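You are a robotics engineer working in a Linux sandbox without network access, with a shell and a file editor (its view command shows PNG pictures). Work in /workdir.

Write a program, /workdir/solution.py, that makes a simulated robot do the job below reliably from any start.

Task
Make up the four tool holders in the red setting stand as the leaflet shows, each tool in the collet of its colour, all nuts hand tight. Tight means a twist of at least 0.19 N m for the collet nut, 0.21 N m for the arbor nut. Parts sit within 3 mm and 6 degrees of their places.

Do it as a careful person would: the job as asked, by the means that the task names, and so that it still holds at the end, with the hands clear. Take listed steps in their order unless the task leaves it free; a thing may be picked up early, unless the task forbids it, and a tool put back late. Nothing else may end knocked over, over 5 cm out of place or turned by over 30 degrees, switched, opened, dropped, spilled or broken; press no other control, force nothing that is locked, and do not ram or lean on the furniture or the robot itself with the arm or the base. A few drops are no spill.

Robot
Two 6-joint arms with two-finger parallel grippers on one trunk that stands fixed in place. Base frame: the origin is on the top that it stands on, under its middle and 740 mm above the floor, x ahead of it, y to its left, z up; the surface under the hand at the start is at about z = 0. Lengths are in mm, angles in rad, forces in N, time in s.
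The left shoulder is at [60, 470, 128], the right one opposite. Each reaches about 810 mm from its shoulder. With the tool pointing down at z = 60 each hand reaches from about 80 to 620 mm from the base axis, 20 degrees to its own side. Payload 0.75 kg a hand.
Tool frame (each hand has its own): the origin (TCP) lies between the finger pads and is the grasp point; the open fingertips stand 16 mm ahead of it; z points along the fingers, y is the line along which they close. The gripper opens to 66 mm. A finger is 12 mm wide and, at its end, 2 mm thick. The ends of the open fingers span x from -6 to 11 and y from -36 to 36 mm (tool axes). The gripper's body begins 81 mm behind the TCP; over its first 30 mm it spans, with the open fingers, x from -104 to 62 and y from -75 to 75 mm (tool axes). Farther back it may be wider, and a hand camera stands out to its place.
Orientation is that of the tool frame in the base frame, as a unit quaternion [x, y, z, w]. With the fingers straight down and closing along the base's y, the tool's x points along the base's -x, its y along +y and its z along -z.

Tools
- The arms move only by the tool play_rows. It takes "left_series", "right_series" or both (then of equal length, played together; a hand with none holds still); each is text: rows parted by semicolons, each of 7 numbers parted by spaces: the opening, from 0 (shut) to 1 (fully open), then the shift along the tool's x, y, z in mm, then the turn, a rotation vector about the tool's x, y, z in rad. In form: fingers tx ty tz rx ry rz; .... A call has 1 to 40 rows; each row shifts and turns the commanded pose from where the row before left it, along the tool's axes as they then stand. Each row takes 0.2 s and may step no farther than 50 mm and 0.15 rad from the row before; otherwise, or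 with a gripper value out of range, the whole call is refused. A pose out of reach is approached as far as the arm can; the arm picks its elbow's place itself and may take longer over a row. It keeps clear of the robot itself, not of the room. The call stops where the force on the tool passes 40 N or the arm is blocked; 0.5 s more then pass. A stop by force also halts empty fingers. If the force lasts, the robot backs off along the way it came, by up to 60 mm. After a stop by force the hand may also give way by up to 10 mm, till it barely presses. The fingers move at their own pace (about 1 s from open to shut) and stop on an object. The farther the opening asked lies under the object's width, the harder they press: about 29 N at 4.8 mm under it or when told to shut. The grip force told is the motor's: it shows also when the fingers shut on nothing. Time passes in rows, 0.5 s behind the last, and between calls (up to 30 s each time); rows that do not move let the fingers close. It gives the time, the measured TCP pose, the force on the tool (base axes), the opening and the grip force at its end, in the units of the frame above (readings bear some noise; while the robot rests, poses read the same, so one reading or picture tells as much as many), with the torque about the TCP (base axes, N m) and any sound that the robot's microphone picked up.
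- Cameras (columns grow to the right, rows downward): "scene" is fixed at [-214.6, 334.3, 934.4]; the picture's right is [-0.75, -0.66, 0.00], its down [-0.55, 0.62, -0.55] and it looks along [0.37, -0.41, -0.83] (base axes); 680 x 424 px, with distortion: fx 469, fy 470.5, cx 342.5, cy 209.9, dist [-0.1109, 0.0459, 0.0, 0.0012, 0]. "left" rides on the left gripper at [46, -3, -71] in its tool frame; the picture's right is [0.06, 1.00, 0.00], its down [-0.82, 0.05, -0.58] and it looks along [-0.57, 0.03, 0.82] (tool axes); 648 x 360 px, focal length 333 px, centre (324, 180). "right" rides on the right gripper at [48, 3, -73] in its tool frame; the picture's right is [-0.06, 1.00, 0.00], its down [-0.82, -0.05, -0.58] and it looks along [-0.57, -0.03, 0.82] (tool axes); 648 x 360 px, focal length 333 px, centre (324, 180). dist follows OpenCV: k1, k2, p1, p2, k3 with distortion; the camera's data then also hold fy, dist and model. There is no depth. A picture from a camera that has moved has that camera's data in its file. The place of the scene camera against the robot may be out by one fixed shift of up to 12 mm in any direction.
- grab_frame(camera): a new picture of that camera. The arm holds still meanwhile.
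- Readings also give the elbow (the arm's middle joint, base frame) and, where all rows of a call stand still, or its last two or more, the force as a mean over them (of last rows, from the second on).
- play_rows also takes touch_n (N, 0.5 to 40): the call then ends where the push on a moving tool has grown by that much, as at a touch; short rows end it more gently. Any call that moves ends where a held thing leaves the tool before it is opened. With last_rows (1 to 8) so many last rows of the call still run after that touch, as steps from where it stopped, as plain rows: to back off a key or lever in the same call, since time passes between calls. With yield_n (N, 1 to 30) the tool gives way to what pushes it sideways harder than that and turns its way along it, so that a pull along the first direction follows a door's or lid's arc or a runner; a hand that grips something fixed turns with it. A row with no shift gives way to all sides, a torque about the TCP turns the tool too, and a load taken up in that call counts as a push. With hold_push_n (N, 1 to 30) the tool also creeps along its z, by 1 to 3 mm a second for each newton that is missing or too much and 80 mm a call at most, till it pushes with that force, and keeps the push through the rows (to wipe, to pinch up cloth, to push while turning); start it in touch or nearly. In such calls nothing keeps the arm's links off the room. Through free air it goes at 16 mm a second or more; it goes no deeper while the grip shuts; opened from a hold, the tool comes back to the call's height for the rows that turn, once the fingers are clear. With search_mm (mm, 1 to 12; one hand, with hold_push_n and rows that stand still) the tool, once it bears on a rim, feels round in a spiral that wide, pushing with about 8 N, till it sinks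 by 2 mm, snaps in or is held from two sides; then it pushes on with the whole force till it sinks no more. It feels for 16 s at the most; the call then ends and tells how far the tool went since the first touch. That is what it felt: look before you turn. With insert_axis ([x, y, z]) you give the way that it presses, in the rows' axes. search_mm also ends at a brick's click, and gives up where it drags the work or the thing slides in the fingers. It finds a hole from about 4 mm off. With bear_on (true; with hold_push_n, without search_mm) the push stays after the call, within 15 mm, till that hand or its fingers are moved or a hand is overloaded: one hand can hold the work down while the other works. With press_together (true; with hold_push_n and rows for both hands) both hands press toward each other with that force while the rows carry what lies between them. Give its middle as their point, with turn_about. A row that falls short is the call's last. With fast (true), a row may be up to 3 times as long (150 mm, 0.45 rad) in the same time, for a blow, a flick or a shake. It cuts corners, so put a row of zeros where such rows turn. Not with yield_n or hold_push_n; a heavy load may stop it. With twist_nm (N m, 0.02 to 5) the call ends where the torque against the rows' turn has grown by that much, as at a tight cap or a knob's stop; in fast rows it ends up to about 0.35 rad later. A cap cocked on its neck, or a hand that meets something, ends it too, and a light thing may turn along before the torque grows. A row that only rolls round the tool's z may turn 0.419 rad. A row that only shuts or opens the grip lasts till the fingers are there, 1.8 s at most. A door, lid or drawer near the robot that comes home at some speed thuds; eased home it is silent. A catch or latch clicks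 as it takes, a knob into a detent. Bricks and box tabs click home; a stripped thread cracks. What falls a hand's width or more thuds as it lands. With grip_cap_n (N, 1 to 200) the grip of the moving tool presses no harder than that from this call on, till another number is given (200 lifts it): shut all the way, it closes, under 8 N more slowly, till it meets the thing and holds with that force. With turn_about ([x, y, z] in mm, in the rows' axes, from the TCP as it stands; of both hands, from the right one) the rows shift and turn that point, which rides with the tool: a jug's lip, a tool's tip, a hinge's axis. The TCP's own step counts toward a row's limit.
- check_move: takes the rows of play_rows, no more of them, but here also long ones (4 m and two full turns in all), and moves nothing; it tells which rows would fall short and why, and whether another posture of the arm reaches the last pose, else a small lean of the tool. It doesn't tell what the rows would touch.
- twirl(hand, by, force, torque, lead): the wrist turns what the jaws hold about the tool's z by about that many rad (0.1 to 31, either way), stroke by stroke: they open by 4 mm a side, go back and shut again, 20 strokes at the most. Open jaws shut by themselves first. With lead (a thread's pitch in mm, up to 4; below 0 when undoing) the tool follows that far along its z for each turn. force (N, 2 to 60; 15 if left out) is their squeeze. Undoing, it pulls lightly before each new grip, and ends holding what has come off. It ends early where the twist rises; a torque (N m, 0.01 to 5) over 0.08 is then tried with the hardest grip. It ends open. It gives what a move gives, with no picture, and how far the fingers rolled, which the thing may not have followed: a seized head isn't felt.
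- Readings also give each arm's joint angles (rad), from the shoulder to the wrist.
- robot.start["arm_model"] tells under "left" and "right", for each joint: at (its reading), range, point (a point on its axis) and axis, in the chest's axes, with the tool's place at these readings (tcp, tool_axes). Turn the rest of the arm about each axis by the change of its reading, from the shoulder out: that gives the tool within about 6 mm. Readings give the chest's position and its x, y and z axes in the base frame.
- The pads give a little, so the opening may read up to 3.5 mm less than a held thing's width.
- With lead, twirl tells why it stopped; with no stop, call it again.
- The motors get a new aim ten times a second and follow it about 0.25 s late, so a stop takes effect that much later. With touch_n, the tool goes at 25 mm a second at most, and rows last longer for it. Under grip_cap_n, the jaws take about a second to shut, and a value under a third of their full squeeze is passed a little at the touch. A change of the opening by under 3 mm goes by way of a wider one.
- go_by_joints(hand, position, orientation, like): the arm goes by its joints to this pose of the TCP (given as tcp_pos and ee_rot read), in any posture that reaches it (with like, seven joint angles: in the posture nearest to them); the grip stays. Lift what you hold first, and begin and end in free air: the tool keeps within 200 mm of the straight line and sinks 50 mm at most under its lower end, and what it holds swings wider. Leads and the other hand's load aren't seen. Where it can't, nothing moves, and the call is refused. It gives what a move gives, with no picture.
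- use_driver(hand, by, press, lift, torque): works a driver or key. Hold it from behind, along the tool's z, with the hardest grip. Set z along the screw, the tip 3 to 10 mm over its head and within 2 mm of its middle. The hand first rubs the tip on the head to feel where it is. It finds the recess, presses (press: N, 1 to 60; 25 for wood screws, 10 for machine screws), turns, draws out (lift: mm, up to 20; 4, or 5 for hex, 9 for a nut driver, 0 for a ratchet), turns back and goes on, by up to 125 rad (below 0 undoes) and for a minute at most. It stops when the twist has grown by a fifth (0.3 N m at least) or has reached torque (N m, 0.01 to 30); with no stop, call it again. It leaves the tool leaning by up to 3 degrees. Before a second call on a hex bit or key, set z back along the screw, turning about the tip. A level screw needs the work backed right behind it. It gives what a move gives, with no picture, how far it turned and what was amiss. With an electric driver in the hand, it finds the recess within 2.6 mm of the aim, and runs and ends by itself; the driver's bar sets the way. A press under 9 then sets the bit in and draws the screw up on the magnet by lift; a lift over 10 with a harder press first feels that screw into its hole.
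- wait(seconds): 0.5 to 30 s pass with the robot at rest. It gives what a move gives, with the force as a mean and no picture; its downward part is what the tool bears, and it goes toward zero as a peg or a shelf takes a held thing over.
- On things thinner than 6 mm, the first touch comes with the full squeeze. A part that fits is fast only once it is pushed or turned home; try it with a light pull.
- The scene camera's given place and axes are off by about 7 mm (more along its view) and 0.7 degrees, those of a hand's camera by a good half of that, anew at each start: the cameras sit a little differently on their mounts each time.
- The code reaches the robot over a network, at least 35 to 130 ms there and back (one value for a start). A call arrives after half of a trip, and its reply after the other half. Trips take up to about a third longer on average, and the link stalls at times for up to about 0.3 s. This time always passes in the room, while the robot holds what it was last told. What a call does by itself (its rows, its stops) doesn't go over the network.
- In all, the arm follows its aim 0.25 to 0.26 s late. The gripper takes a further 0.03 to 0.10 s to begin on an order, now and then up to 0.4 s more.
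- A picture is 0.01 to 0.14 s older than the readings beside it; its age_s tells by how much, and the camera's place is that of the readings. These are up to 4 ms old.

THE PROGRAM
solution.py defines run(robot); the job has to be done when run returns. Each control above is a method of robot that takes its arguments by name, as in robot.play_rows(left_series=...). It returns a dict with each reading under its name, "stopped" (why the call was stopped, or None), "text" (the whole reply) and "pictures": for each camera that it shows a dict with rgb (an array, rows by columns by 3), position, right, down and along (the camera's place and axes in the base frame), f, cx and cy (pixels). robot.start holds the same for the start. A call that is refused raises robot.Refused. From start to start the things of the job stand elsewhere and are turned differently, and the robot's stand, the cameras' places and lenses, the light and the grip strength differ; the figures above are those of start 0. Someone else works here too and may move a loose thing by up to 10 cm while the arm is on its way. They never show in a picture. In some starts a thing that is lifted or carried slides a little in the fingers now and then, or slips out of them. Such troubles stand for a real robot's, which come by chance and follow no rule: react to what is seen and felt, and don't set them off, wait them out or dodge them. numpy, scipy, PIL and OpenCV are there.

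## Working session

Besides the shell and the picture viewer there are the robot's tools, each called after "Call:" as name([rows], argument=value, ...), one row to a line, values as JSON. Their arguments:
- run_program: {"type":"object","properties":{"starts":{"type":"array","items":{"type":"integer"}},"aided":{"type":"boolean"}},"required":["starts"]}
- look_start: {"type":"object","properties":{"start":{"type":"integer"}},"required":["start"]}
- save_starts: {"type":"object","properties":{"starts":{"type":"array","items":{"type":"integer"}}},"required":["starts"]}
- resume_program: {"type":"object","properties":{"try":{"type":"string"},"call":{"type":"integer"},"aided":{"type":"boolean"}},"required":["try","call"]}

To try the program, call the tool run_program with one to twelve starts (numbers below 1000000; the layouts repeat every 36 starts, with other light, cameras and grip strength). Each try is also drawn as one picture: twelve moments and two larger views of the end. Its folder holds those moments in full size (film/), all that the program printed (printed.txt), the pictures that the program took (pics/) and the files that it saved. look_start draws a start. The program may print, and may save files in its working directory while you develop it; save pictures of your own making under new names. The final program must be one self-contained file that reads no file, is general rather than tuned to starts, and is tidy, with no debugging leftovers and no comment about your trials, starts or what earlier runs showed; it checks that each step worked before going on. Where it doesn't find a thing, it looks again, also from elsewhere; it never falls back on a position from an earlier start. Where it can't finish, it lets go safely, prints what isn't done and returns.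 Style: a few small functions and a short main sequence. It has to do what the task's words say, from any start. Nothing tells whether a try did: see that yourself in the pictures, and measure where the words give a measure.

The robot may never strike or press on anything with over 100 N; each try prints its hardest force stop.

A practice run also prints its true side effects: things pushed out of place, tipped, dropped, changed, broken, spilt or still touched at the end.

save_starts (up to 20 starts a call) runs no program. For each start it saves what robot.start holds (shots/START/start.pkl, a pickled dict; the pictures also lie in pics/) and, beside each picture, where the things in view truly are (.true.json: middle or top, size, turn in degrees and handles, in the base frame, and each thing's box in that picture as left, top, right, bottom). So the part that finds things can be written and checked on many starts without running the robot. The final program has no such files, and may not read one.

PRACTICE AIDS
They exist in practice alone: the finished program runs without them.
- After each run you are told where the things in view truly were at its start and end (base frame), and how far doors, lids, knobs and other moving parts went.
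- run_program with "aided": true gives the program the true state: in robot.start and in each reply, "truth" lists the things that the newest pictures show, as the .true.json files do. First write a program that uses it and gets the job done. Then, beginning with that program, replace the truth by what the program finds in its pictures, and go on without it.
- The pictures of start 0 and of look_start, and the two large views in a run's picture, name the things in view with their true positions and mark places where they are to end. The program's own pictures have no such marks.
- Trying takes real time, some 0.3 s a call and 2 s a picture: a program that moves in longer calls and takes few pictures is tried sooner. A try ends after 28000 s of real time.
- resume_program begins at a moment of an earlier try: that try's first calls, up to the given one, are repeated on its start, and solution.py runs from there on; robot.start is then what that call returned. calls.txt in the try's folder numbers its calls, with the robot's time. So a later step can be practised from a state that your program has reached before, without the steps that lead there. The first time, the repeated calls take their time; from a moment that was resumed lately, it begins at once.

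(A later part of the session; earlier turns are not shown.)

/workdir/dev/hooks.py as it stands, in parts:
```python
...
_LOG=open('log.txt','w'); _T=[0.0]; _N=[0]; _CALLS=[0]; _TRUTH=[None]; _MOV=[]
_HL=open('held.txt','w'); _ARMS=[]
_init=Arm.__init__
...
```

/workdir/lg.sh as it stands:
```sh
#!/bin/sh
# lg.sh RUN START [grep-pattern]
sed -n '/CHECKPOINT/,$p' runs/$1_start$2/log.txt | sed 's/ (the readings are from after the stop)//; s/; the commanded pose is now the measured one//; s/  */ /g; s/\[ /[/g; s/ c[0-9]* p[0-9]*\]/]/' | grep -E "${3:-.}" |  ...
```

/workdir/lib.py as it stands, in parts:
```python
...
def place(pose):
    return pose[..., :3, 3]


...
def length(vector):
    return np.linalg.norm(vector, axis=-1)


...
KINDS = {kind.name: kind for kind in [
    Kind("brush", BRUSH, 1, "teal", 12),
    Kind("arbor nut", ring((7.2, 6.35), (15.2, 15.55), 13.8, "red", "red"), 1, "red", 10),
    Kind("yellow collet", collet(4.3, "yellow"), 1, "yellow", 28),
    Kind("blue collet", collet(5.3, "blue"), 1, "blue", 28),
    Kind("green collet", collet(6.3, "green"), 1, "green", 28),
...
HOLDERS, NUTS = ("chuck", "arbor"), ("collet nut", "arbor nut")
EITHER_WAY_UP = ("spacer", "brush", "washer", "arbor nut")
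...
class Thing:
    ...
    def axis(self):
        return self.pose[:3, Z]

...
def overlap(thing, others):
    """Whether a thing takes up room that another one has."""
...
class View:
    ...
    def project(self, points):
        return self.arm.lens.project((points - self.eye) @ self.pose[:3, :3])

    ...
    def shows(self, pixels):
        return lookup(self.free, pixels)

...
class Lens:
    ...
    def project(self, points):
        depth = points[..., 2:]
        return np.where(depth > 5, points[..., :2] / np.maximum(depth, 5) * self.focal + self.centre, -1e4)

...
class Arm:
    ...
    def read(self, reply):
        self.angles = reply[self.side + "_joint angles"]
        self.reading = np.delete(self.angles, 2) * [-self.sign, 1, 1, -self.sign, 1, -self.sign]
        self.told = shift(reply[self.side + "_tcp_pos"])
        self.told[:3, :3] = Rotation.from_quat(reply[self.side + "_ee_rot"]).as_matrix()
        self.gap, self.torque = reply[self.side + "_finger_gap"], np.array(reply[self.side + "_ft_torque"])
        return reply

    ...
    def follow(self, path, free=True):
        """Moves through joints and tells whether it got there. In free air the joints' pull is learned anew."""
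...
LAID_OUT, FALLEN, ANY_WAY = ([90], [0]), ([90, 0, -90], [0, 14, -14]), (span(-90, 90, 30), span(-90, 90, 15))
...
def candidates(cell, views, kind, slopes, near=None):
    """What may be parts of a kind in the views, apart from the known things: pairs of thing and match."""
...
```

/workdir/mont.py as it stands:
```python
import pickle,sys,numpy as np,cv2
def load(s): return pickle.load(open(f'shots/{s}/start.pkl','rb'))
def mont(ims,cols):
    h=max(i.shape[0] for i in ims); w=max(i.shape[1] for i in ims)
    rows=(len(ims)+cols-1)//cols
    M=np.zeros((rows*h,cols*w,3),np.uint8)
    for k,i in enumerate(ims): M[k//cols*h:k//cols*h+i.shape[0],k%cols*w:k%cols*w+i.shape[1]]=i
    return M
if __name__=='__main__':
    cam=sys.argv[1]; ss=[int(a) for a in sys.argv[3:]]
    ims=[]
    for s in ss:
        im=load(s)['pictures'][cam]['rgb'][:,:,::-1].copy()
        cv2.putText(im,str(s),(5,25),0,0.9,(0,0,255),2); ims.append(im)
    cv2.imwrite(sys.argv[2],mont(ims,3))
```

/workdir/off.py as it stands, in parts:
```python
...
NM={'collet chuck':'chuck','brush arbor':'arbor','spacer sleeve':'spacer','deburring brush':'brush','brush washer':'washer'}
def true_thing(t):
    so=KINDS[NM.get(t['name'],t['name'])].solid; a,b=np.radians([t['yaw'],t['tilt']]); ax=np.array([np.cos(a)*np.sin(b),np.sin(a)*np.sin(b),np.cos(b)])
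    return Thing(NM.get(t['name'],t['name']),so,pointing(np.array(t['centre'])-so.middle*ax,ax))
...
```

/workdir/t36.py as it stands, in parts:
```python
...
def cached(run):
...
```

```bash
cd /workdir && sed -i 's/if .every row is in reach. not in r\[.text.\]: dbg(.  CHECK.,/if "every row is in reach" not in r["text"] and _CK[0]!=int(_T[0]): _CK[0]=int(_T[0]); dbg("  CHECK",/' dev/hooks.py && sed -i 's/^_HL=open/_CK=[0]; _HL=open/' dev/hooks.py; ./lg.sh 027 29 "TROUBLE|INJECT|SEARCH|found|PLAN|left the tool|force|CHECK |gripped" 150 | awk '/CHECK/{if(c==$1)next; c=$1} {print}' | sed -n '22,100p'; grep -n "TRUE" runs/027_start26/log.txt | tail -3;  grep -n "TRUE green" runs/027_start28/log.txt | tail -1
```

```text
[767.9] PLAN chuck cost 37.3 take 28.4 from [101.51 331.62 22.9 ] to [298.79 -27.87 99. ] [0. 0. 1.]
[767.9] CHECK left hand would fall short: row 17 (row 17: the arm would meet the robot's body; short by 4.0 mm and 0.0 rad; no clear posture reaches t
[776.8] CHECK left hand would fall short: row 1, 2 (row 1: the arm would meet the robot's body; short by 14.0 mm and 0.017 rad; no clear posture reach
[776.8] TROUBLE the left hand was stopped
[787.0] PLAN chuck cost 38.6 take 26.0 from [101.61 330.62 23.44] to [298.79 -27.87 99. ] [0. 0. 1.]
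[796.9] CHECK left hand would fall short: row 1, 2, 3 (row 1: the arm would meet the robot's body; short by 4.0 mm and 0.0 rad; another posture of the
[796.9] TROUBLE the left hand was stopped
[807.6] PLAN chuck cost 41.1 take 31.6 from [102.03 330.88 22.73] to [298.79 -27.87 99. ] [0. 0. 1.]
[814.1] CHECK left hand would fall short: row 1, 2, 3 (row 1: the arm would meet the robot's body; short by 5.0 mm and 0.0 rad; another posture of the
[814.1] TROUBLE the left hand was stopped
[824.0] PLAN chuck cost 46.8 take 34.7 from [102.03 331.09 23.27] to [298.79 -27.87 99. ] [0. 0. 1.]
[833.9] CHECK left hand would fall short: row 1, 2 (row 1: the arm would meet the robot's body; short by 11.0 mm and 0.017 rad; another posture of the
[833.9] TROUBLE the left hand was stopped
[844.2] PLAN chuck cost 52.5 take 43.5 from [101.76 331.37 22.8 ] to [298.79 -27.87 99. ] [0. 0. 1.]
[850.5] CHECK left hand would fall short: row 1, 2, 3 (row 1: the arm would meet the robot's body; short by 8.0 mm and 0.017 rad; another posture of t
[850.5] TROUBLE the left hand was stopped
[860.6] PLAN chuck cost 55.0 take 45.4 from [101.85 330.44 23.45] to [298.79 -27.87 99. ] [0. 0. 1.]
[873.3] gripped chuck left h 36 tilt -75 gap 31.5
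[925.4] gripped chuck right h 44 tilt 0 gap 31.3
[934.6] SEARCH chuck
[1094.5] found chuck 0.34 [385.94 -827.26 47.58] [-0. 0.86 0.51]
[1107.9] SEARCH chuck
[1311.0] found chuck 0.36 [181.33 516.32 106.92] [-1. 0.01 0.05]
[1311.0] TROUBLE the chuck was not where it had been
[1320.7] CHECK left hand would fall short: row 1 (row 1: joint 5 at its end (1 is at the shoulder); short by 8.0 mm and 0.017 rad; another posture of 
[1330.4] SEARCH chuck
[1330.4] CHECK left hand would fall short: row 1 (row 1: joint 5 at its end (1 is at the shoulder); short by 35.0 mm and 0.122 rad; another posture of
[1360.0] found chuck 0.40 [245.5 328.42 75.5 ] [0. 0. 1.]
[1360.0] TROUBLE the chuck was not where it had been
[1371.9] PLAN chuck cost 0.0 take 0.0 from [245.51 327.28 75.1 ] to [299.44 57.12 99. ] [0. 0. 1.]
[1385.3] gripped chuck left h 44 tilt 0 gap 31.5
[1418.2] gripped chuck left h 44 tilt 0 gap 31.4
[1435.0] PLAN yellow collet cost 1.8 take 0.9 from [386.4 -180.16 17.28] to [299.44 57.12 125. ] [0. 0. 1.]
[1442.3] gripped yellow collet right h 31 tilt -12 gap 24.2
[1472.2] PLAN blue collet cost 0.0 take 0.0 from [368.78 -559.74 17.45] to [298.79 -27.87 125. ] [0. 0. 1.]
[1481.2] gripped blue collet right h 31 tilt 0 gap 23.9
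[1505.3] PLAN green collet cost 0.0 take 0.0 from [404.64 -56.88 17.26] to [298.13 -112.87 125. ] [0. 0. 1.]
[1511.2] gripped green collet right h 31 tilt 0 gap 23.6
[1529.2] PLAN drill cost 1.9 take 0.8 from [456.52 -467.84 55.39] to [299.44 57.12 118. ] [0. 0. 1.]
[1535.0] gripped drill right h 74 tilt 24 gap 6.5
[1561.9] PLAN reamer cost 0.1 take 0.1 from [455.91 -323.97 58.06] to [298.79 -27.87 118. ] [0. 0. 1.]
[1568.3] gripped reamer right h 76 tilt 0 gap 8.6
[1600.3] PLAN end mill cost 0.0 take 0.0 from [455.5 -398.55 49.78] to [298.13 -112.87 118. ] [0. 0. 1.]
[1607.3] gripped end mill right h 68 tilt 0 gap 10.4
[1628.6] PLAN collet nut cost 3.0 take 0.0 from [342.69 -467.58 35.8 ] to [170. 0. 0.] [0. 0. 1.]
[1635.0] gripped collet nut right h 20 tilt 0 gap 41.6
[1664.3] PLAN collet nut cost 0.0 take 0.0 from [170.97 0.26 10.68] to [299.44 57.12 137. ] [0. 0. 1.]
[1671.9] gripped collet nut left h 20 tilt 0 gap 41.2
[1719.4] gripped collet nut left h 20 tilt 0 gap 42.2
[1734.4] gripped collet nut left h 20 tilt 0 gap 42.1
[1750.2] gripped collet nut left h 20 tilt 0 gap 40.9
[1764.7] gripped collet nut left h 20 tilt 0 gap 42.1
[1777.7] gripped collet nut left h 20 tilt 0 gap 42.1
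[1809.4] SEARCH collet nut
[1905.8] found collet nut 0.36 [229.08 288.78 21.13] [0.88 0.48 -0.01]
[1905.8] TROUBLE the collet nut was not where it had been
[1917.4] PLAN collet nut cost 0.0 take 0.0 from [335.11 -324.81 35.08] to [298.79 -27.87 137. ] [0. 0. 1.]
[1926.6] gripped collet nut right h 20 tilt 0 gap 42.1
[1956.5] gripped collet nut right h 20 tilt 0 gap 41.4
[1972.2] gripped collet nut right h 20 tilt 0 gap 41.7
[1987.8] gripped collet nut right h 20 tilt 0 gap 42.0
[2004.1] gripped collet nut right h 20 tilt 0 gap 41.1
[2016.4] gripped collet nut right h 20 tilt 0 gap 41.5
[2046.9] SEARCH collet nut
[2082.9] found collet nut 0.37 [318.17 315.68 45.08] [0.83 -0.56 -0.01]
[2082.9] TROUBLE the collet nut was not where it had been
[2099.8] SEARCH collet nut
[2124.4] found collet nut 0.50 [331.16 305.63 21.87] [0.84 0.11 -0.53]
[2124.4] TROUBLE the collet nut was not where it had been
[2136.8] TROUBLE there is no way to take the collet nut
[2142.9] TROUBLE there is no way to take the collet nut
[2149.0] TROUBLE there is no way to take the collet nut
[2155.2] TROUBLE there is no way to take the collet nut
[2161.5] TROUBLE there is no way to take the collet nut
[2167.4] TROUBLE there is no way to take the collet nut
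[2173.4] TROUBLE there is no way to take the collet nut
[2179.6] TROUBLE there is no way to take the collet nut
[2185.5] PLAN collet nut cost 87.9 take 16.8 from [330.67 291.15 23.41] to [170. -10.8 21.25] [0. 1. 0.]
[2194.0] gripped collet nut left h 14 tilt -55 gap 0.0
1049:[1446.6 c1511 p187]    TRUE brush washer [318.0, -561.0, 29.0] yaw -52.0 tilt 0 [24.0, 33.0]
1053:[1452.4 c1520 p188]    TRUE brush washer [318.0, -561.0, 29.0] yaw -52.0 tilt 0 [24.0, 33.0]
1057:[1458.1 c1529 p189]    TRUE brush washer [318.0, -561.0, 29.0] yaw -52.0 tilt 0 [24.0, 33.0]
573:[ 922.7 c931 p133]    TRUE green collet [217.0, -557.0, 11.0] yaw 37.0 tilt 82 [-7.0, 29.0]
```

```bash
cd /workdir && awk '/^\[179[0-9]|^\[180[0-9]/' runs/027_start29/log.txt | grep -E "fit collet nut|look" | cut -c1-150 | head -20; awk '/^\[20[34][0-9]/' runs/027_start29/log.txt | grep -E "look" | cut -c1-150;  grep -E "look washer|found washer|follow up washer" runs/027_start26/log.txt | cut -c1-150 | head -8; awk '/^\[ 9[23][0-9]/' runs/027_start29/log.txt | grep -E "look|SEAT|DONE" | cut -c1-150; grep -E "holder .* lead|found (chuck|arbor)" runs/027_start29/log.txt | head -12
```

```text
[1792.7 c1838 p269]    fit collet nut share 0.42 colour 0.54 grain 0.65
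[1792.7 c1838 p269]    fit collet nut share 0.43 colour 0.57 grain 0.65
[1792.7 c1838 p269]    fit collet nut share 0.43 colour 0.54 grain 0.64
[1792.7 c1838 p269]    fit collet nut share 0.41 colour 0.50 grain 0.63
[1792.7 c1838 p269] look collet nut pic [268] match 0.35 [ 0.88  0.48 -0.21] at [300.21  57.98 130.8 ] [0.01 0.01 1.  ]
[1802.5 c1845 p270] look collet nut pic [269] match 0.00 [-0.5  -0.92 -0.03] at [ 403.25 -373.28   23.9 ] [0. 0. 1.]
[1806.4 c1849 p271] look collet nut pic [270] match 0.00 [ 1.33 -3.01 -0.42] at [ 405.09 -375.38   23.51] [-0.  0.  1.]
[1809.4 c1853 p272] look collet nut pic [271] match 0.00 [ 0.25 -0.48 -0.02] at [ 404.   -372.84   23.91] [0. 0. 1.]
[1809.4 c1853 p272]    fit collet nut share 0.58 colour 1.00 grain 0.65
[1809.4 c1853 p272]    fit collet nut share 0.35 colour 1.00 grain 0.48
[1809.4 c1853 p272]    fit collet nut share 0.30 colour 1.00 grain 0.48
[2031.2 c2064 p301] look collet nut pic [300] match 0.53 [-1.04  0.7  -0.33] at [297.59 -27.98 130.68] [-0.02  0.01  1.  ]
[2038.2 c2071 p302] look collet nut pic [301] match 0.00 [4.41 1.43 0.  ] at [224.14 284.81  21.2 ] [ 0.87  0.5  -0.01]
[2041.8 c2075 p303] look collet nut pic [302] match 0.01 [-1.78 -0.48 -0.14] at [217.66 283.45  21.1 ] [ 0.89  0.45 -0.01]
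[2046.9 c2079 p304] look collet nut pic [303] match 0.01 [-1.03  9.11  0.18] at [218.33 293.18  21.24] [0.9  0.44 0.01]
[ 142.3 c147 p34] found washer 0.96 [ 258.6  -550.36   28.38] [-0. -0.  1.]
[1345.7 c1363 p166] look washer pic [165] match 0.85 [-0.39 -0.53 -0.34] at [ 258.21 -550.88   23.55] [ 0. -0.  1.]
[1347.2 c1367 p167] look washer pic [166] match 0.86 [0.05 0.06 0.02] at [ 258.25 -550.82   23.56] [ 0. -0.  1.]
[1347.2 c1367 p167] look washer pic [165, 166] match 0.84 [ 0.07 -0.02  0.04] at [ 258.27 -550.89   23.59] [ 0. -0.  1.]
[1363.8 c1389 p169] follow up washer 0.29 [ 338.06 -333.73   17.89]
[1369.1 c1397 p171] found washer 0.40 [ 329.2  -309.16   17.94] [-1.   -0.09  0.01]
[1372.0 c1401 p172] look washer pic [171] match 0.19 [ 1.06 -9.94  0.43] at [ 334.69 -318.33   18.04] [-0.98 -0.17  0.07]
[1374.5 c1405 p173] look washer pic [172] match 0.70 [ 0.91 -1.44  0.28] at [ 334.61 -310.55   18.4 ] [-1.   -0.01 -0.04]
[ 920.8 c847 p135] look chuck pic [134] match 0.59 [ 0.18 -0.66  2.11] at [298.98 -28.46  93.11] [0.   0.01 1.  ]
[ 920.8 c847 p135] look chuck pic [134] match 0.59 [ 0.18 -0.66  2.11] at [298.98 -28.46  93.11] [0.   0.01 1.  ]
[ 934.6 c862 p136] look chuck pic [135] match 0.55 [0.12 0.16 0.09] at [298.93 -28.28  84.09] [-0.02  0.01  1.  ]
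[ 934.6 c862 p136] SEAT chuck [ 0.14 -0.4   0.09] tilt 1.5
[ 934.6 c862 p136] DONE chuck 1
[ 149.3 c145 p33] found arbor nut 0.81 [ 250.72 -496.51   30.37] [ 0. -0.  1.]
[ 149.3 c145 p33] found chuck 0.57 [393.01 277.02  18.55] [-0.78 -0.62 -0.  ]
[ 149.3 c145 p33] found arbor 0.56 [147.89 237.34  19.63] [ 0.2  -0.98  0.02]
[ 185.2 c153 p35] holder arbor lead 0.10 [148.93 237.45  22.27]
[ 185.2 c153 p35] holder chuck lead -0.05 [394.   277.68  22.53]
[ 228.3 c183 p41] found chuck 0.54 [102.15 330.82  22.57] [-0.95 -0.32  0.01]
[1094.5 c1002 p168] found chuck 0.34 [ 385.94 -827.26   47.58] [-0.    0.86  0.51]
[1311.0 c1195 p214] found chuck 0.36 [181.33 516.32 106.92] [-1.    0.01  0.05]
[1360.0 c1315 p223] found chuck 0.40 [245.5  328.42  75.5 ] [0. 0. 1.]
```

```bash
cd /workdir && cat > t62.py <<'E'
import sys,cv2
from mont import mont
ims=[]
for spec in sys.argv[1:]:
    run,ns=spec.split(':')
    for n in map(int,ns.split(',')):
        im=cv2.imread('runs/%s/v/%03d.png'%(run,n)); cv2.putText(im,'%s %d'%(run[9:],n),(5,25),0,0.8,(0,0,255),2); ims.append(im)
cv2.imwrite('tmp/a.png',mont(ims,3 if len(ims)>4 else 2))
E
python t62.py 027_start29:269,301,222,167,213 027_start26:172 027_start21:167,171 027_start28:132;  ./lg.sh 027 21 "look end mill|TRUE end" 130 | sed -n '5,22p'
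```

```text
[1145.3] look end mill pic [165] match 0.34 [4.53 -4.74 1.78] at [383.17 -45.18 4.6 ] [-0.84 -0.11 0.53]
[1145.3] TRUE end mill [343.0, -46.0, 16.0] yaw 134.0 tilt 75 [-2.0, 34.0]
[1151.8] look end mill pic [165, 166] match 0.23 [1.6 3.27 0.62] at [384.48 -43.18 4.54] [-0.84 -0.08 0.54]
[1165.4] look end mill pic [167] match 0.26 [-0.32 1.73 -0.04] at [384.35 -45. 4.55] [-0.84 0. 0.54]
[1172.0] look end mill pic [168] match 0.25 [-9.32 3.15 -0.02] at [375.56 -44.99 4.94] [-0.85 0.04 0.53]
[1179.8] look end mill pic [169] match 0.18 [0.45 -4.41 -0.34] at [385.3 -49.41 4.58] [-0.85 -0.04 0.53]
[1179.8] TRUE end mill [343.0, -46.0, 16.0] yaw 134.0 tilt 75 [-2.0, 34.0]
[1197.8] look end mill pic [172] match 0.00 [-8.03 3.66 -0.1 ] at [379.67 -73.61 70.35] [-0.82 0.29 -0.49]
[1205.4] look end mill pic [173] match 0.33 [-8.98 -0.26 -0.32] at [376.01 -82.9 70.53] [-0.75 0.42 -0.5 ]
[1205.4] TRUE end mill [343.0, -46.0, 16.0] yaw 134.0 tilt 75 [-2.0, 34.0]
[1210.9] look end mill pic [173, 174] match 0.41 [-0.72 0.33 -0.35] at [304.99 -42.57 22.3 ] [0.74 -0.43 0.52]
[1220.9] look end mill pic [175] match 0.00 [-0.81 4.24 -0.55] at [302.86 -40.89 21.71] [0.77 -0.37 0.52]
[1228.0] look end mill pic [176] match 0.00 [-3.04 -3.64 0.08] at [304.96 -41.57 22.63] [0.67 -0.54 0.51]
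[1232.7] look end mill pic [177] match 0.29 [3.22 -7.75 -0.12] at [307.75 -51.34 22.03] [0.75 -0.4 0.52]
[1232.7] TRUE end mill [343.0, -46.0, 16.0] yaw 134.0 tilt 75 [-2.0, 34.0]
[1255.1] look end mill pic [180] match 0.00 [-9.27 -0.8 -0.33] at [301.27 -41.55 17.98] [0.72 -0.48 0.5 ]
[1261.8] look end mill pic [181] match 0.00 [-5.77 -2.89 0.06] at [306.62 -41.27 18.23] [0.67 -0.54 0.5 ]
[1269.3] look end mill pic [182] match 0.25 [-1.49 -1.81 -0.36] at [307.23 -46.34 17.36] [0.76 -0.39 0.51]
```

View /workdir/tmp/a.png

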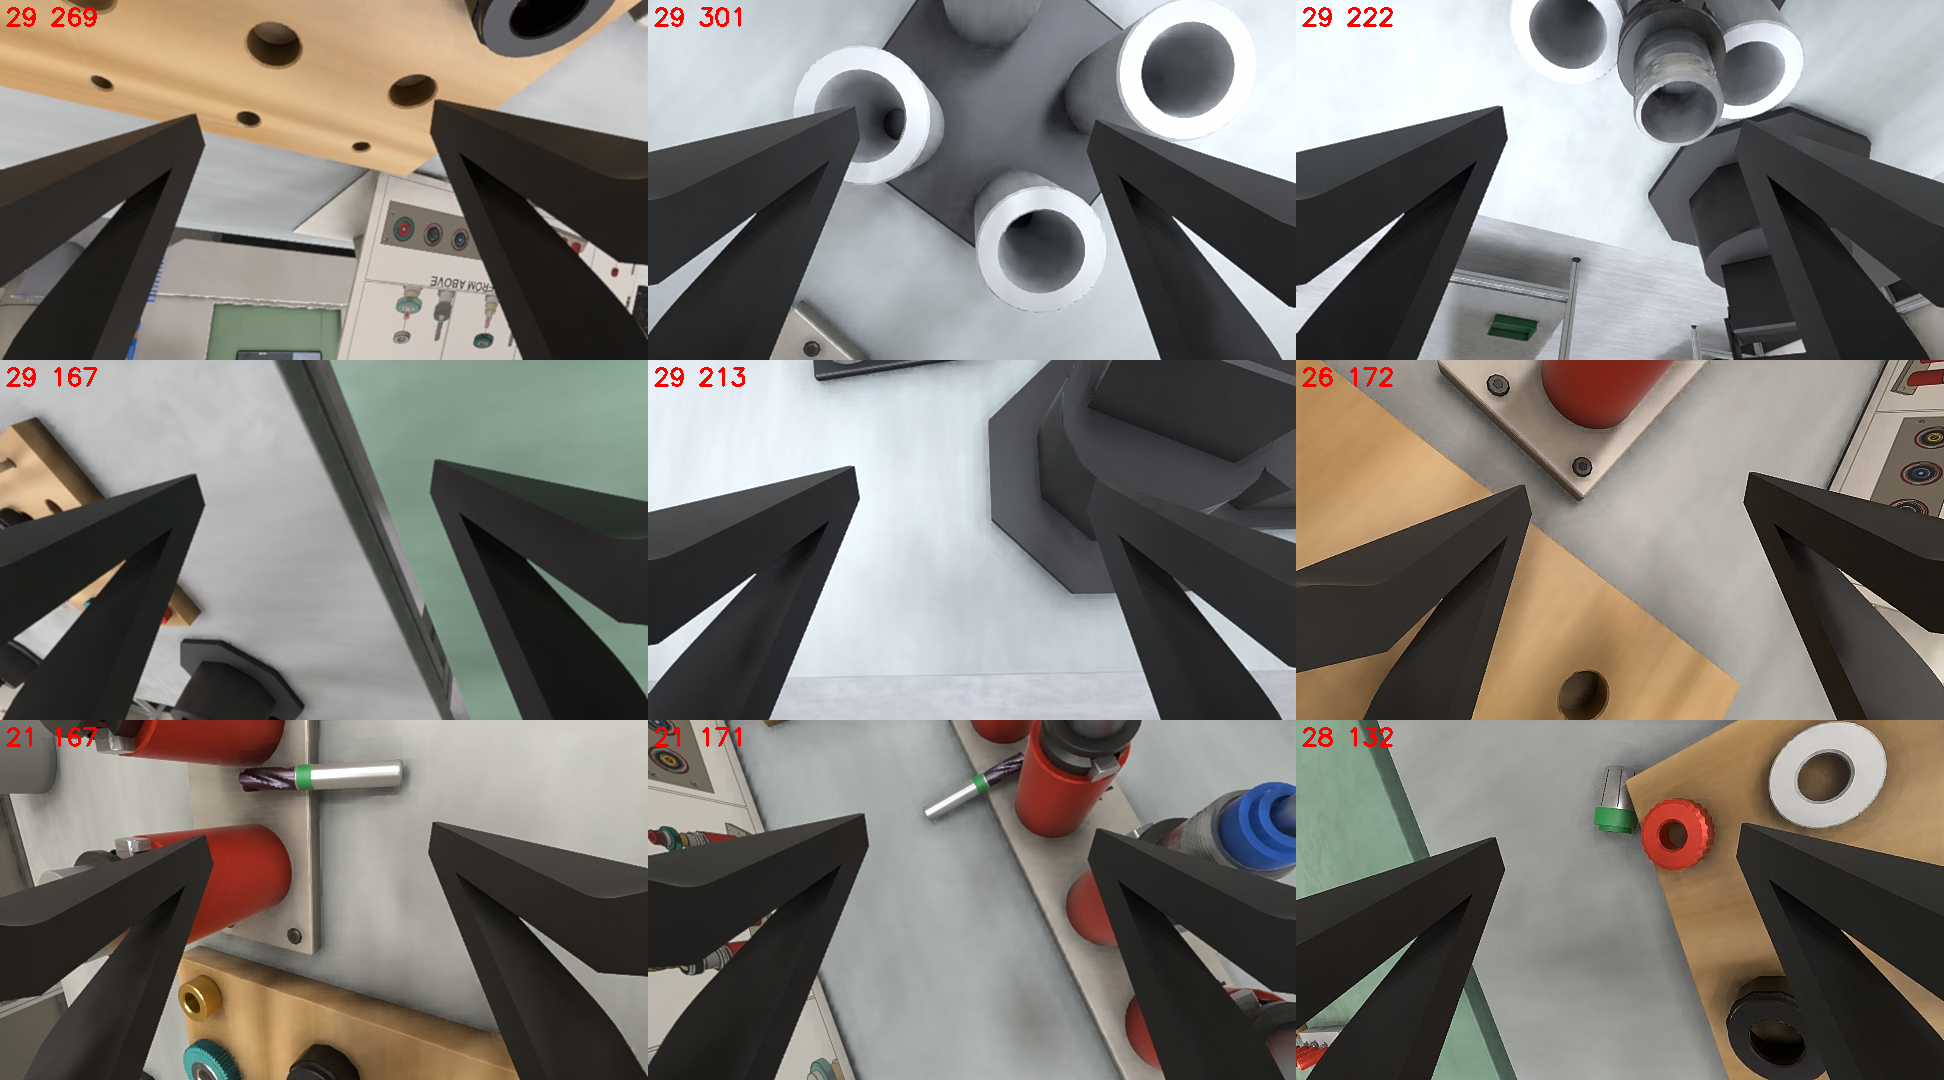

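```bash
cd /workdir && sed -n '30,95p' src/g_find.py; sed -n '140,175p' src/f_cell.py; grep -n "def sweep" -A22 src/*.py | cut -d- -f3- | head -40; cat t36.py; awk '/^\[18[0-9][0-9]/' runs/027_start29/log.txt | grep -E "follow|gone" | cut -c1-120; grep "TRUE collet nut" runs/027_start29/log.txt | awk '{print $6,$7,$8,$9,$10,$11}' | uniq | tail -22 | tr '\n' ';'
```

```text
            points.append((view.eye + reach[:, None] * own)[meet])
        features.append((view.eye, rays, looks))
    return np.vstack(points)


def find_leaflet(views):
    """Points on top of the leaflet and its prop, or None."""
    points = printed_points(views)
    points = points[(np.abs(points - [580, 0, 145]) < [220, 650, 130]).all(1)]
    on_sheet, best = points[:0], None
    for yaw in np.radians(span(-30, 30, 0.5)):
        turned = carried(spin(Z, -yaw), points)
        foot = turned[:, X] - np.tan(LEAFLET_LEAN) * turned[:, Z]
        line = np.convolve(np.bincount(np.clip(foot, 0, 999).astype(int), minlength=9), np.ones(5), "same").argmax()
        if np.sum(np.abs(foot - line) < 3) > len(on_sheet):
            on_sheet, best = turned[np.abs(foot - line) < 3], spin(Z, yaw) @ shift([line, 0, 0])
    if len(on_sheet) < 40:
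        return None
    across = np.sort(on_sheet[:, Y])
    first = np.argmax(np.searchsorted(across, across + LEAFLET_WIDTH - 20) - np.arange(len(across)))
    across = across[(across >= across[first]) & (across < across[first] + LEAFLET_WIDTH - 20)]
    cover = grid(span(-4, 230, 3), span(across[-2] - LEAFLET_WIDTH + 5, across[1] + LEAFLET_WIDTH - 5, 3), [0])
    cover[:, Z] = np.clip((cover[:, X] + 4) / np.tan(LEAFLET_LEAN), 6, LEAFLET_HEIGHT)
    return carried(best, cover)


def consensus(views, images, height):
    """The mean of the views' images on a level, steep and near views counting most, and the weight behind it."""
    rows, columns = np.ogrid[:PLAN_SHAPE[0], :PLAN_SHAPE[1]]
    total, weights = 0, 1e-6
    for view, image in zip(views, images):
        below, drop = (view.eye[:2] - PLAN_CORNER) / PLAN_CELL, (view.eye[Z] - height) / PLAN_CELL
        weight = (drop ** 2 / ((rows - below[X]) ** 2 + (columns - below[Y]) ** 2 + drop ** 2)).astype(np.float32) ** 3
        total = total + view.plan(image * view.free, height) * weight
        weights = weights + view.plan(view.free, height) * weight
    return (total / weights).astype(np.float32), weights


def find_board(views):
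    """The pose of the wooden board, or None."""
    wood, weight = consensus(views, (view.mask("wood") for view in views), BOARD_TOP)
    gain = ((wood - 0.35) * (weight > 0.02)).astype(np.float32)
    best, best_score = None, 0.2 * BOARD_SIZE.prod() / PLAN_CELL ** 2
    for yaw in np.radians(span(-44, 44, 1)):
        outline = carried(spin(Z, yaw), np.array([[-1, -1, 0], [1, -1, 0], [1, 1, 0], [-1, 1, 0]]) * np.r_[BOARD_SIZE / 2, 0])
        shape = cv2.fillConvexPoly(np.zeros((181, 181), np.float32), np.round(outline[:, [Y, X]] / PLAN_CELL + 90).astype(np.int32), 1)
        score = cv2.filter2D(gain, -1, shape, borderType=cv2.BORDER_CONSTANT) * BOARD_SIZE.prod() / PLAN_CELL ** 2 / shape.sum()
        if score.max() > best_score:
            best, best_score = shift(plan_points(score == score.max(), 0)[0]) @ spin(Z, yaw), score.max()
    return best


def find_rack(views):
    """The pose of the rack of white pots, or None."""
    bright, weight = consensus(views, (np.minimum(view.hsv(view.rgb)[..., 2], 1.15) * view.mask("white") for view in views), RACK_POT.top)
    radius = np.hypot(*np.ogrid[-20:21, -20:21]) * PLAN_CELL
    bands = [((radius > low) & (radius < high)).astype(np.float32) for low, high in ((10, 15), (19, 25), (29, 35))]
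    inner, rim, outer = (cv2.filter2D(bright, -1, band / band.sum()) for band in bands)
    rims = (rim - np.maximum(inner, outer)) * (weight > 0.05)
    places = plan_points((rims > 0.1) & (rims == cv2.dilate(rims, np.ones((3, 3)))), 0)
    corners = grid([0, RACK_PITCH], [0, RACK_PITCH], [0])
    poses = (shift(places)[:, None] @ spin(Z, circle(240))).reshape(-1, 4, 4)
    scores = np.sort(rims[plan_cells(carried(poses, corners))], 1)[:, 1:].mean(1)
    return poses[scores.argmax()] @ shift([RACK_PITCH / 2, RACK_PITCH / 2, 0]) if np.any(scores > 0.12) else None


        options += [(cost.min(), arm, joints[cost.argmin()])] if len(cost) else []
    if not options:
        raise Trouble("no camera can get to the %s" % thing.name)
    _, arm, joints = min(options, key=lambda option: option[0])
    arm.opening = OPEN
    return cell.look_from(arm, joints)


# ---------------------------------------------------------------- calibration on the stand

def guess_stand(view):
    """The pose of the stand that best explains the red in a view, and how well it does (0 to 1)."""
    red = view.mask("red")
    solid = np.minimum.reduce([cv2.blur(view.plan(red * view.free, height), (19, 19)) for height in (35, 55, 80)])
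    options = grid(span(150, 450, 4), span(-350, 350, 4), np.radians(span(-24, 24, 3)))
    pots = options[:, None, :2] + POT_PITCH * np.arange(-1.5, 2)[:, None] * np.c_[-np.sin(options[:, 2]), np.cos(options[:, 2])][:, None]
    values = solid[plan_cells(pots)]
    score = (values.mean(1) + values.min(1)) / 2
    x, y, yaw = options[score.argmax()]
    return shift([x, y, 0]) @ spin(Z, yaw), score.max()


def aligned_to_red(view, stand, pots, most=70):
    """The stand's pose, swung about the camera till its outline covers the red in the picture."""
    expected = np.zeros((HEIGHT + 2 * most, WIDTH + 2 * most), np.float32)
    for pot in pots:
        cv2.fillConvexPoly(expected, cv2.convexHull((view.project(pot.skin()[::7]) + most).astype(np.int32)), 1)
    match = cv2.matchTemplate(expected, (2 * view.mask("red") - 1) * view.free, cv2.TM_CCORR)
    down, right = (most - np.array(np.unravel_index(match.argmax(), match.shape))) / view.arm.lens.focal
    return view.pose @ spin(Y, right) @ spin(X, -down) @ inverse(view.pose) @ stand


def sight_stand(cell, view, guess):
    """Measures the stand from the camera and, if that worked, corrects the calibration with it."""
    pots = [pot.at(guess @ inverse(cell.stand) @ pot.pose) for pot in cell.pots]
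    start = aligned_to_red(view, guess, pots)
src/f_cell.py:268:def sweep(cell, arm, points, worth, least, farthest=520):
    """Yields views of the points, the most rewarding first, while any promises more than the least worth."""
    arm.opening, stations = OPEN, cell.chance.permutation(free_stations(cell, arm))[:700]
    seen = well_seen(arm, stations, points, farthest)
    while True:
        heights, gains = cell.heights(), seen @ worth / (1 + effort(arm, stations) / 12)
        best = np.argsort(-gains)[:25]
        clear = [seen[k] & ~heights.hides(place(arm.tool_at(stations[k]) @ arm.mount), points) for k in best]
        choice = np.argmax([gains[k] * (c @ worth) / (seen[k] @ worth + 1e-9) for k, c in zip(best, clear)])
        if clear[choice] @ worth < least:
            return
        worth[clear[choice]] *= 0.15
        seen[best[choice]] = False
        with suppress(Trouble):
            yield cell.look_from(arm, stations[best[choice]])


from off import *
import lib,sys
lib.dbg=lambda *a:None
def prep(run):
    cell,views=open_run(run)
    n=int(re.search(r' p(\d+)\] CHECKPOINT',open('runs/%s/log.txt'%run).read())[1]) if run>'012' else len(views)
    views=[v for v in views[:n] if v.gap>60]; note_fixtures(cell,views); return cell,views
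if __name__=='__main__':
  for run in sys.argv[1:]:
    cell,views=prep(run); T=[t for t in true_things(int(run.split('start')[1])%36) if t.name in HOLDERS]
    for name in HOLDERS:
        F=candidates(cell,views,KINDS[name])
        def lab(t):
            d=min([(length(t.centre-o.centre),i) for i,o in enumerate(T)]); o=T[d[1]]; return '%s%d:%.0f'%(o.name[0],d[1],d[0]) if d[0]<40 else 'x'
        print(run,name,*['%.2f(%s)'%(m,lab(t)) for t,m in F[:7]])
def cached(run):
    f='tmp/fix_%s.pkl'%run
    cell,views=open_run(run)
    m=re.search(r' p(\d+)\] CHECKPOINT',open('runs/%s/log.txt'%run).read()); n=int(m[1]) if m and run>'012' else len(views)
    sv=[v for v in views[:n] if v.gap>60]
    if not os.path.exists(f):
        note_fixtures(cell,sv); pickle.dump((cell.board,cell.slabs,[t.pose for t in cell.sockets],[t.pose for t in cell.rack_pots]),open(f,'wb'))
    cell.board,cell.slabs,a,b=pickle.load(open(f,'rb')); cell.sockets=[Thing("socket",socket(6),p) for p in a]; cell.rack_pots=[Thing('rack',RACK_POT,p) for p in b]; cell.surveyed=True
    return cell,sv,views
[1809.4 c1853 p272] follow up collet nut 0.35 [ 335.47 -390.51   31.25]
[1866.5 c1917 p288] follow up collet nut 0.34 [ 149.46 -512.44   20.81]
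[1893.5 c1941 p294] follow up collet nut 0.34 [250.34 249.35  21.29]
nut [333.0, -389.0, 35.0] yaw -66.0;nut [333.0, -323.0, 35.0] yaw -90.0;nut [333.0, -322.0, 91.0] yaw -90.0;nut [294.0, -26.0, 238.0] yaw 74.0;nut [296.0, -28.0, 149.0] yaw 105.0;nut [295.0, -28.0, 147.0] yaw 142.0;nut [295.0, -28.0, 146.0] yaw -176.0;nut [295.0, -28.0, 144.0] yaw -137.0;nut [295.0, -28.0, 143.0] yaw -97.0;nut [295.0, -28.0, 142.0] yaw 110.0;nut [295.0, -28.0, 142.0] yaw 104.0;nut [295.0, 58.0, 142.0] yaw -56.0;nut [333.0, -389.0, 35.0] yaw -66.0;nut [334.0, -389.0, 91.0] yaw -65.0;nut [295.0, -112.0, 222.0] yaw 106.0;nut [295.0, -113.0, 148.0] yaw 109.0;nut [295.0, -113.0, 147.0] yaw -180.0;nut [295.0, -113.0, 146.0] yaw -142.0;nut [295.0, -113.0, 144.0] yaw -101.0;nut [295.0, -113.0, 143.0] yaw -61.0;nut [295.0, -113.0, 142.0] yaw 110.0;nut [295.0, -113.0, 142.0] yaw 107.0;
```

```bash
cd /workdir && awk '/^\[18[01][0-9]/' runs/027_start29/log.txt | tail -22 | cut -c1-100 | awk '{printf "%s | ", $0} END{print ""}' | sed 's/  */ /g'; cat > t63.py <<'E'
from t36 import *
lib.dbg=print
cell,sv,views=cached('027_start29'); print('rack',[place(p.pose) for p in cell.rack_pots])
for t,m in candidates(cell,views[272:274],KINDS['collet nut'],ANY_WAY,np.array([335.47,-390.51,31.25])): print('%.2f'%m,t.centre,t.axis)
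E
python t63.py | grep -v "  fit"; python t62.py 027_start29:271,272,273,268; grep found runs/027_start29/log.txt | head -16 | cut -c20-90 | tr '\n' ';' | sed 's/  */ /g'
```

```text
[1802.5 c1845 p270] look collet nut pic [269] match 0.00 [-0.5 -0.92 -0.03] at [ 403.25 -373.28 2 | [1806.4 c1849 p271] look collet nut pic [270] match 0.00 [ 1.33 -3.01 -0.42] at [ 405.09 -375.38 2 | [1809.4 c1853 p272] look collet nut pic [271] match 0.00 [ 0.25 -0.48 -0.02] at [ 404. -372.84 2 | [1809.4 c1853 p272] TRUE collet nut [333.0, -389.0, 35.0] yaw -66.0 tilt 0 [24.0, 46.0] | [1809.4 c1853 p272] SEARCH collet nut | [1809.4 c1853 p272] fit brush share 0.62 colour 1.00 grain 0.65 | [1809.4 c1853 p272] fit collet nut share 0.58 colour 1.00 grain 0.65 | [1809.4 c1853 p272] fit collet nut share 0.35 colour 1.00 grain 0.48 | [1809.4 c1853 p272] fit collet nut share 0.30 colour 1.00 grain 0.48 | [1809.4 c1853 p272] follow up collet nut 0.35 [ 335.47 -390.51 31.25] | [1814.5 c1861 p274] fit washer share 0.79 colour 1.00 grain 0.68 | [1814.5 c1861 p274] fit arbor nut share 0.70 colour 1.00 grain 0.69 | [1814.5 c1861 p274] fit brush share 0.64 colour 1.00 grain 0.71 | [1814.5 c1861 p274] fit spacer share 0.59 colour 1.00 grain 0.63 | [1814.5 c1861 p274] fit collet nut share 0.32 colour 1.00 grain 0.48 | [1819.7 c1865 p275] fit washer share 0.93 colour 1.00 grain 0.76 | [1819.7 c1865 p275] fit collet nut share 0.56 colour 1.00 grain 0.69 | 
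rack [array([212., 240.,   0.]), array([200.25, 329.23,   0.  ]), array([301.23, 251.75,   0.  ]), array([289.48, 340.98,   0.  ])]
0.32 [ 334.14 -391.08   35.09] [-0. -0.  1.]
0.25 [ 335.09 -389.9    33.92] [-0.  0. -1.]
0.22 [ 333.39 -390.78   32.87] [-0.29 -0.37 -0.88]
0.22 [ 335.08 -389.9    32.09] [ 0.22  0.4  -0.89]
0.20 [ 335.66 -389.12   35.08] [0.77 0.4  0.49]
0.19 [ 334.03 -390.78   34.19] [-0.81 -0.3  -0.5 ]
0.19 [ 336.45 -390.07   36.72] [ 0.82 -0.21  0.54]
0.14 [ 330.7  -387.45   32.99] [ 0.37 -0.29  0.88]
0.10 [ 336.79 -388.12   42.16] [-0.52  0.08 -0.85]
0.09 [ 335.14 -385.22   42.95] [0.28 0.43 0.86]
ound washer 0.83 [ 251.17 -437.63 28.26] [0. 0. 1.];ound arbor nut 0.81 [ 250.72 -496.51 30.37] [ 0. -0. 1.];ound end mill 0.80 [ 454.1 -396.42 49.69] [0.01 0.01 1. ];ound brush 0.78 [ 251.95 -364.76 30.82] [0. 0. 1.];ound blue collet 0.73 [ 370.72 -559.53 17. ] [-0. 0. 1.];ound spacer 0.69 [ 232.06 -298.87 31.73] [ 0. -0. 1.];ound drill 0.68 [ 453.32 -468.14 55.42] [0. 0.01 1. ];ound yellow collet 0.67 [ 385.46 -180.14 16.92] [ 0. -0. 1.];ound collet nut 0.64 [ 334.99 -323.8 35.08] [0. 0. 1.];ound green collet 0.62 [403.74 -56.99 16.93] [ 0. -0. 1.];ound collet nut 0.58 [ 403.75 -372.36 34.73] [0. 0. 1.];ound chuck 0.57 [393.01 277.02 18.55] [-0.78 -0.62 -0. ];ound arbor 0.56 [147.89 237.34 19.63] [ 0.2 -0.98 0.02];ound collet nut 0.47 [ 340.4 -467.54 35.25] [0. 0. 1.];ound reamer 0.65 [ 455.3 -325.08 58.04] [-0. 0. 1.];ound chuck 0.54 [102.15 330.82 22.57] [-0.95 -0.32 0.01];
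```

View /workdir/tmp/a.png

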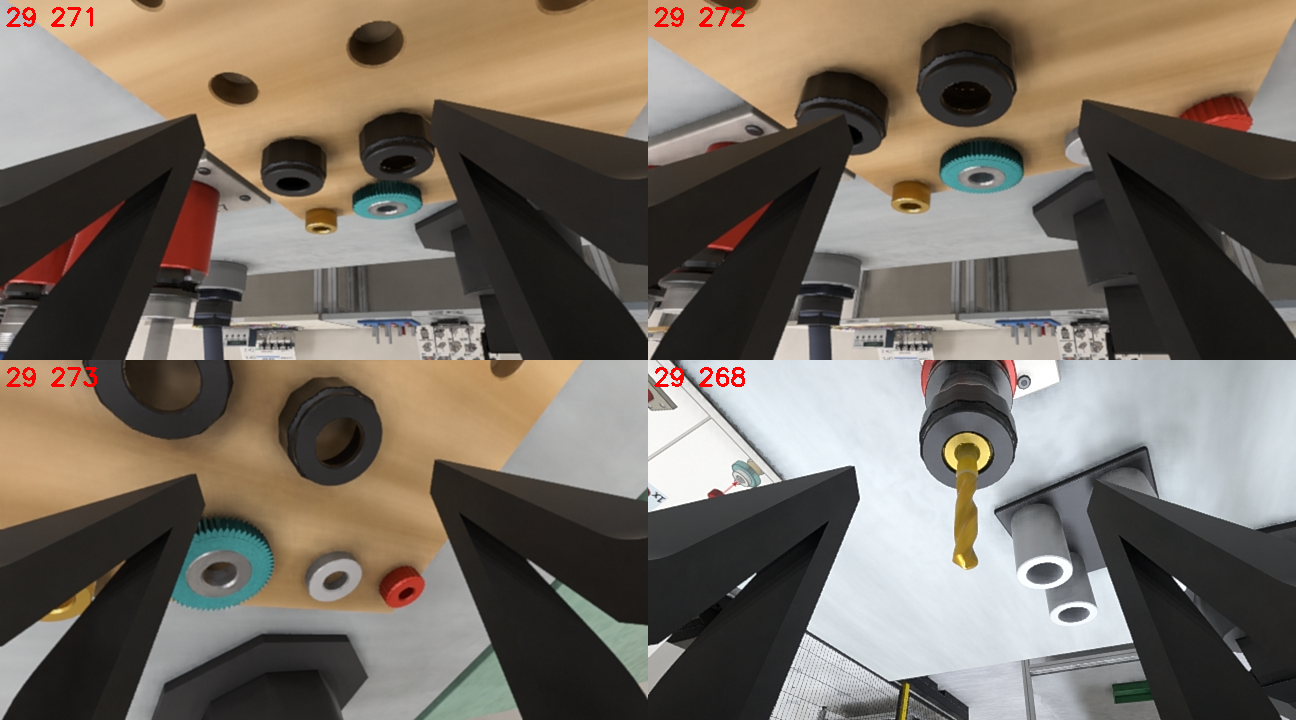

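```bash
cd /workdir && grep -c "follow up" runs/*/log.txt | grep -v ":0" | tr '\n' ' ' | sed 's/runs\///g; s/\/log.txt//g'; cat > t64.py <<'E'
# collects candidates of follow-up looks with labels
from t36 import *
import multiprocessing as mp
def work(run):
    out=[]
    try: cell,sv,views=cached(run)
    except Exception as e: return out
    L=open('runs/%s/log.txt'%run).read()
    seen=set()
    for m in re.finditer(r' p(\d+)\] follow up ([a-z ]+) (\d\.\d+) \[(.*)\]',L):
        n,name,pt=int(m[1]),m[2],np.array(m[4].split(),float)
        if n+1>=len(views): continue
        key=(name,tuple((pt/15).round())); 
        if key in seen: continue
        seen.add(key)
        close=views[n:n+2]
        if any(not v.shows(v.project(pt)) or length(v.eye-pt)>380 for v in close): continue
        T={}
        for v in close:
            for t in v.info['truth'] or []:
                if NM.get(t['name'],t['name']) in KINDS: T[t['name'],tuple(t['centre'])]=t
        T=[(true_thing(t),t) for t in T.values()]
        same=lambda t:t.name==name or t.name in HOLDERS and name in HOLDERS
        C=[]
        for t,mt in candidates(cell,close,KINDS[name],ANY_WAY,pt):
            d=[(length(t.centre-o.centre),o,r) for o,r in T]; d=min(d,key=lambda e:e[0]) if d else (999,None,None)
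            tilt=np.degrees(np.arccos(t.axis[Z]))
            lab='x'
            if d[0]<18 and same(d[1]): lab='T' if min(abs(tilt-d[2]['tilt']),abs(180-tilt-d[2]['tilt']) if name in EITHER_WAY_UP or 60<tilt<120 else 999)<12 else 'w'
            elif any(overlap(t,[o]) or length(t.centre-o.centre)<25 for o,r in T): lab='o' if not same(d[1]) else 'w'
            C.append((t.pose,mt,lab))
        there=any(same(o) and length((o.centre-pt)[:2])<55 for o,r in T)
        out.append((run,n,name,pt,there,C))
    return out
if __name__=='__main__':
    runs=[d[5:] for d in sorted(glob.glob('runs/0*')) if d[5:8]>='019' and os.path.exists(d+'/cal.pkl') and 'follow up' in open(d+'/log.txt').read()]
    R=sum(mp.Pool(2).map(work,runs,1),[]); pickle.dump(R,open('tmp/follow.pkl','wb'))
    print(len(R),sum(r[4] for r in R))
E
time python t64.py
```

```text
021_start0:1 021_start3:72 021_start8:73 021_start9:76 022_start0:1 022_start3:2 023_start13:2 023_start14:5 023_start15:3 023_start16:40 023_start9:12 026_start18:3 026_start19:3 026_start9:12 027_start20:2 027_start21:16 027_start22:5 027_start23:2 027_start24:6 027_start25:3 027_start26:4 027_start27:6 027_start28:5 027_start29:46 283 82
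real	9m31.227s
user	17m27.668s
sys	0m7.946s
```

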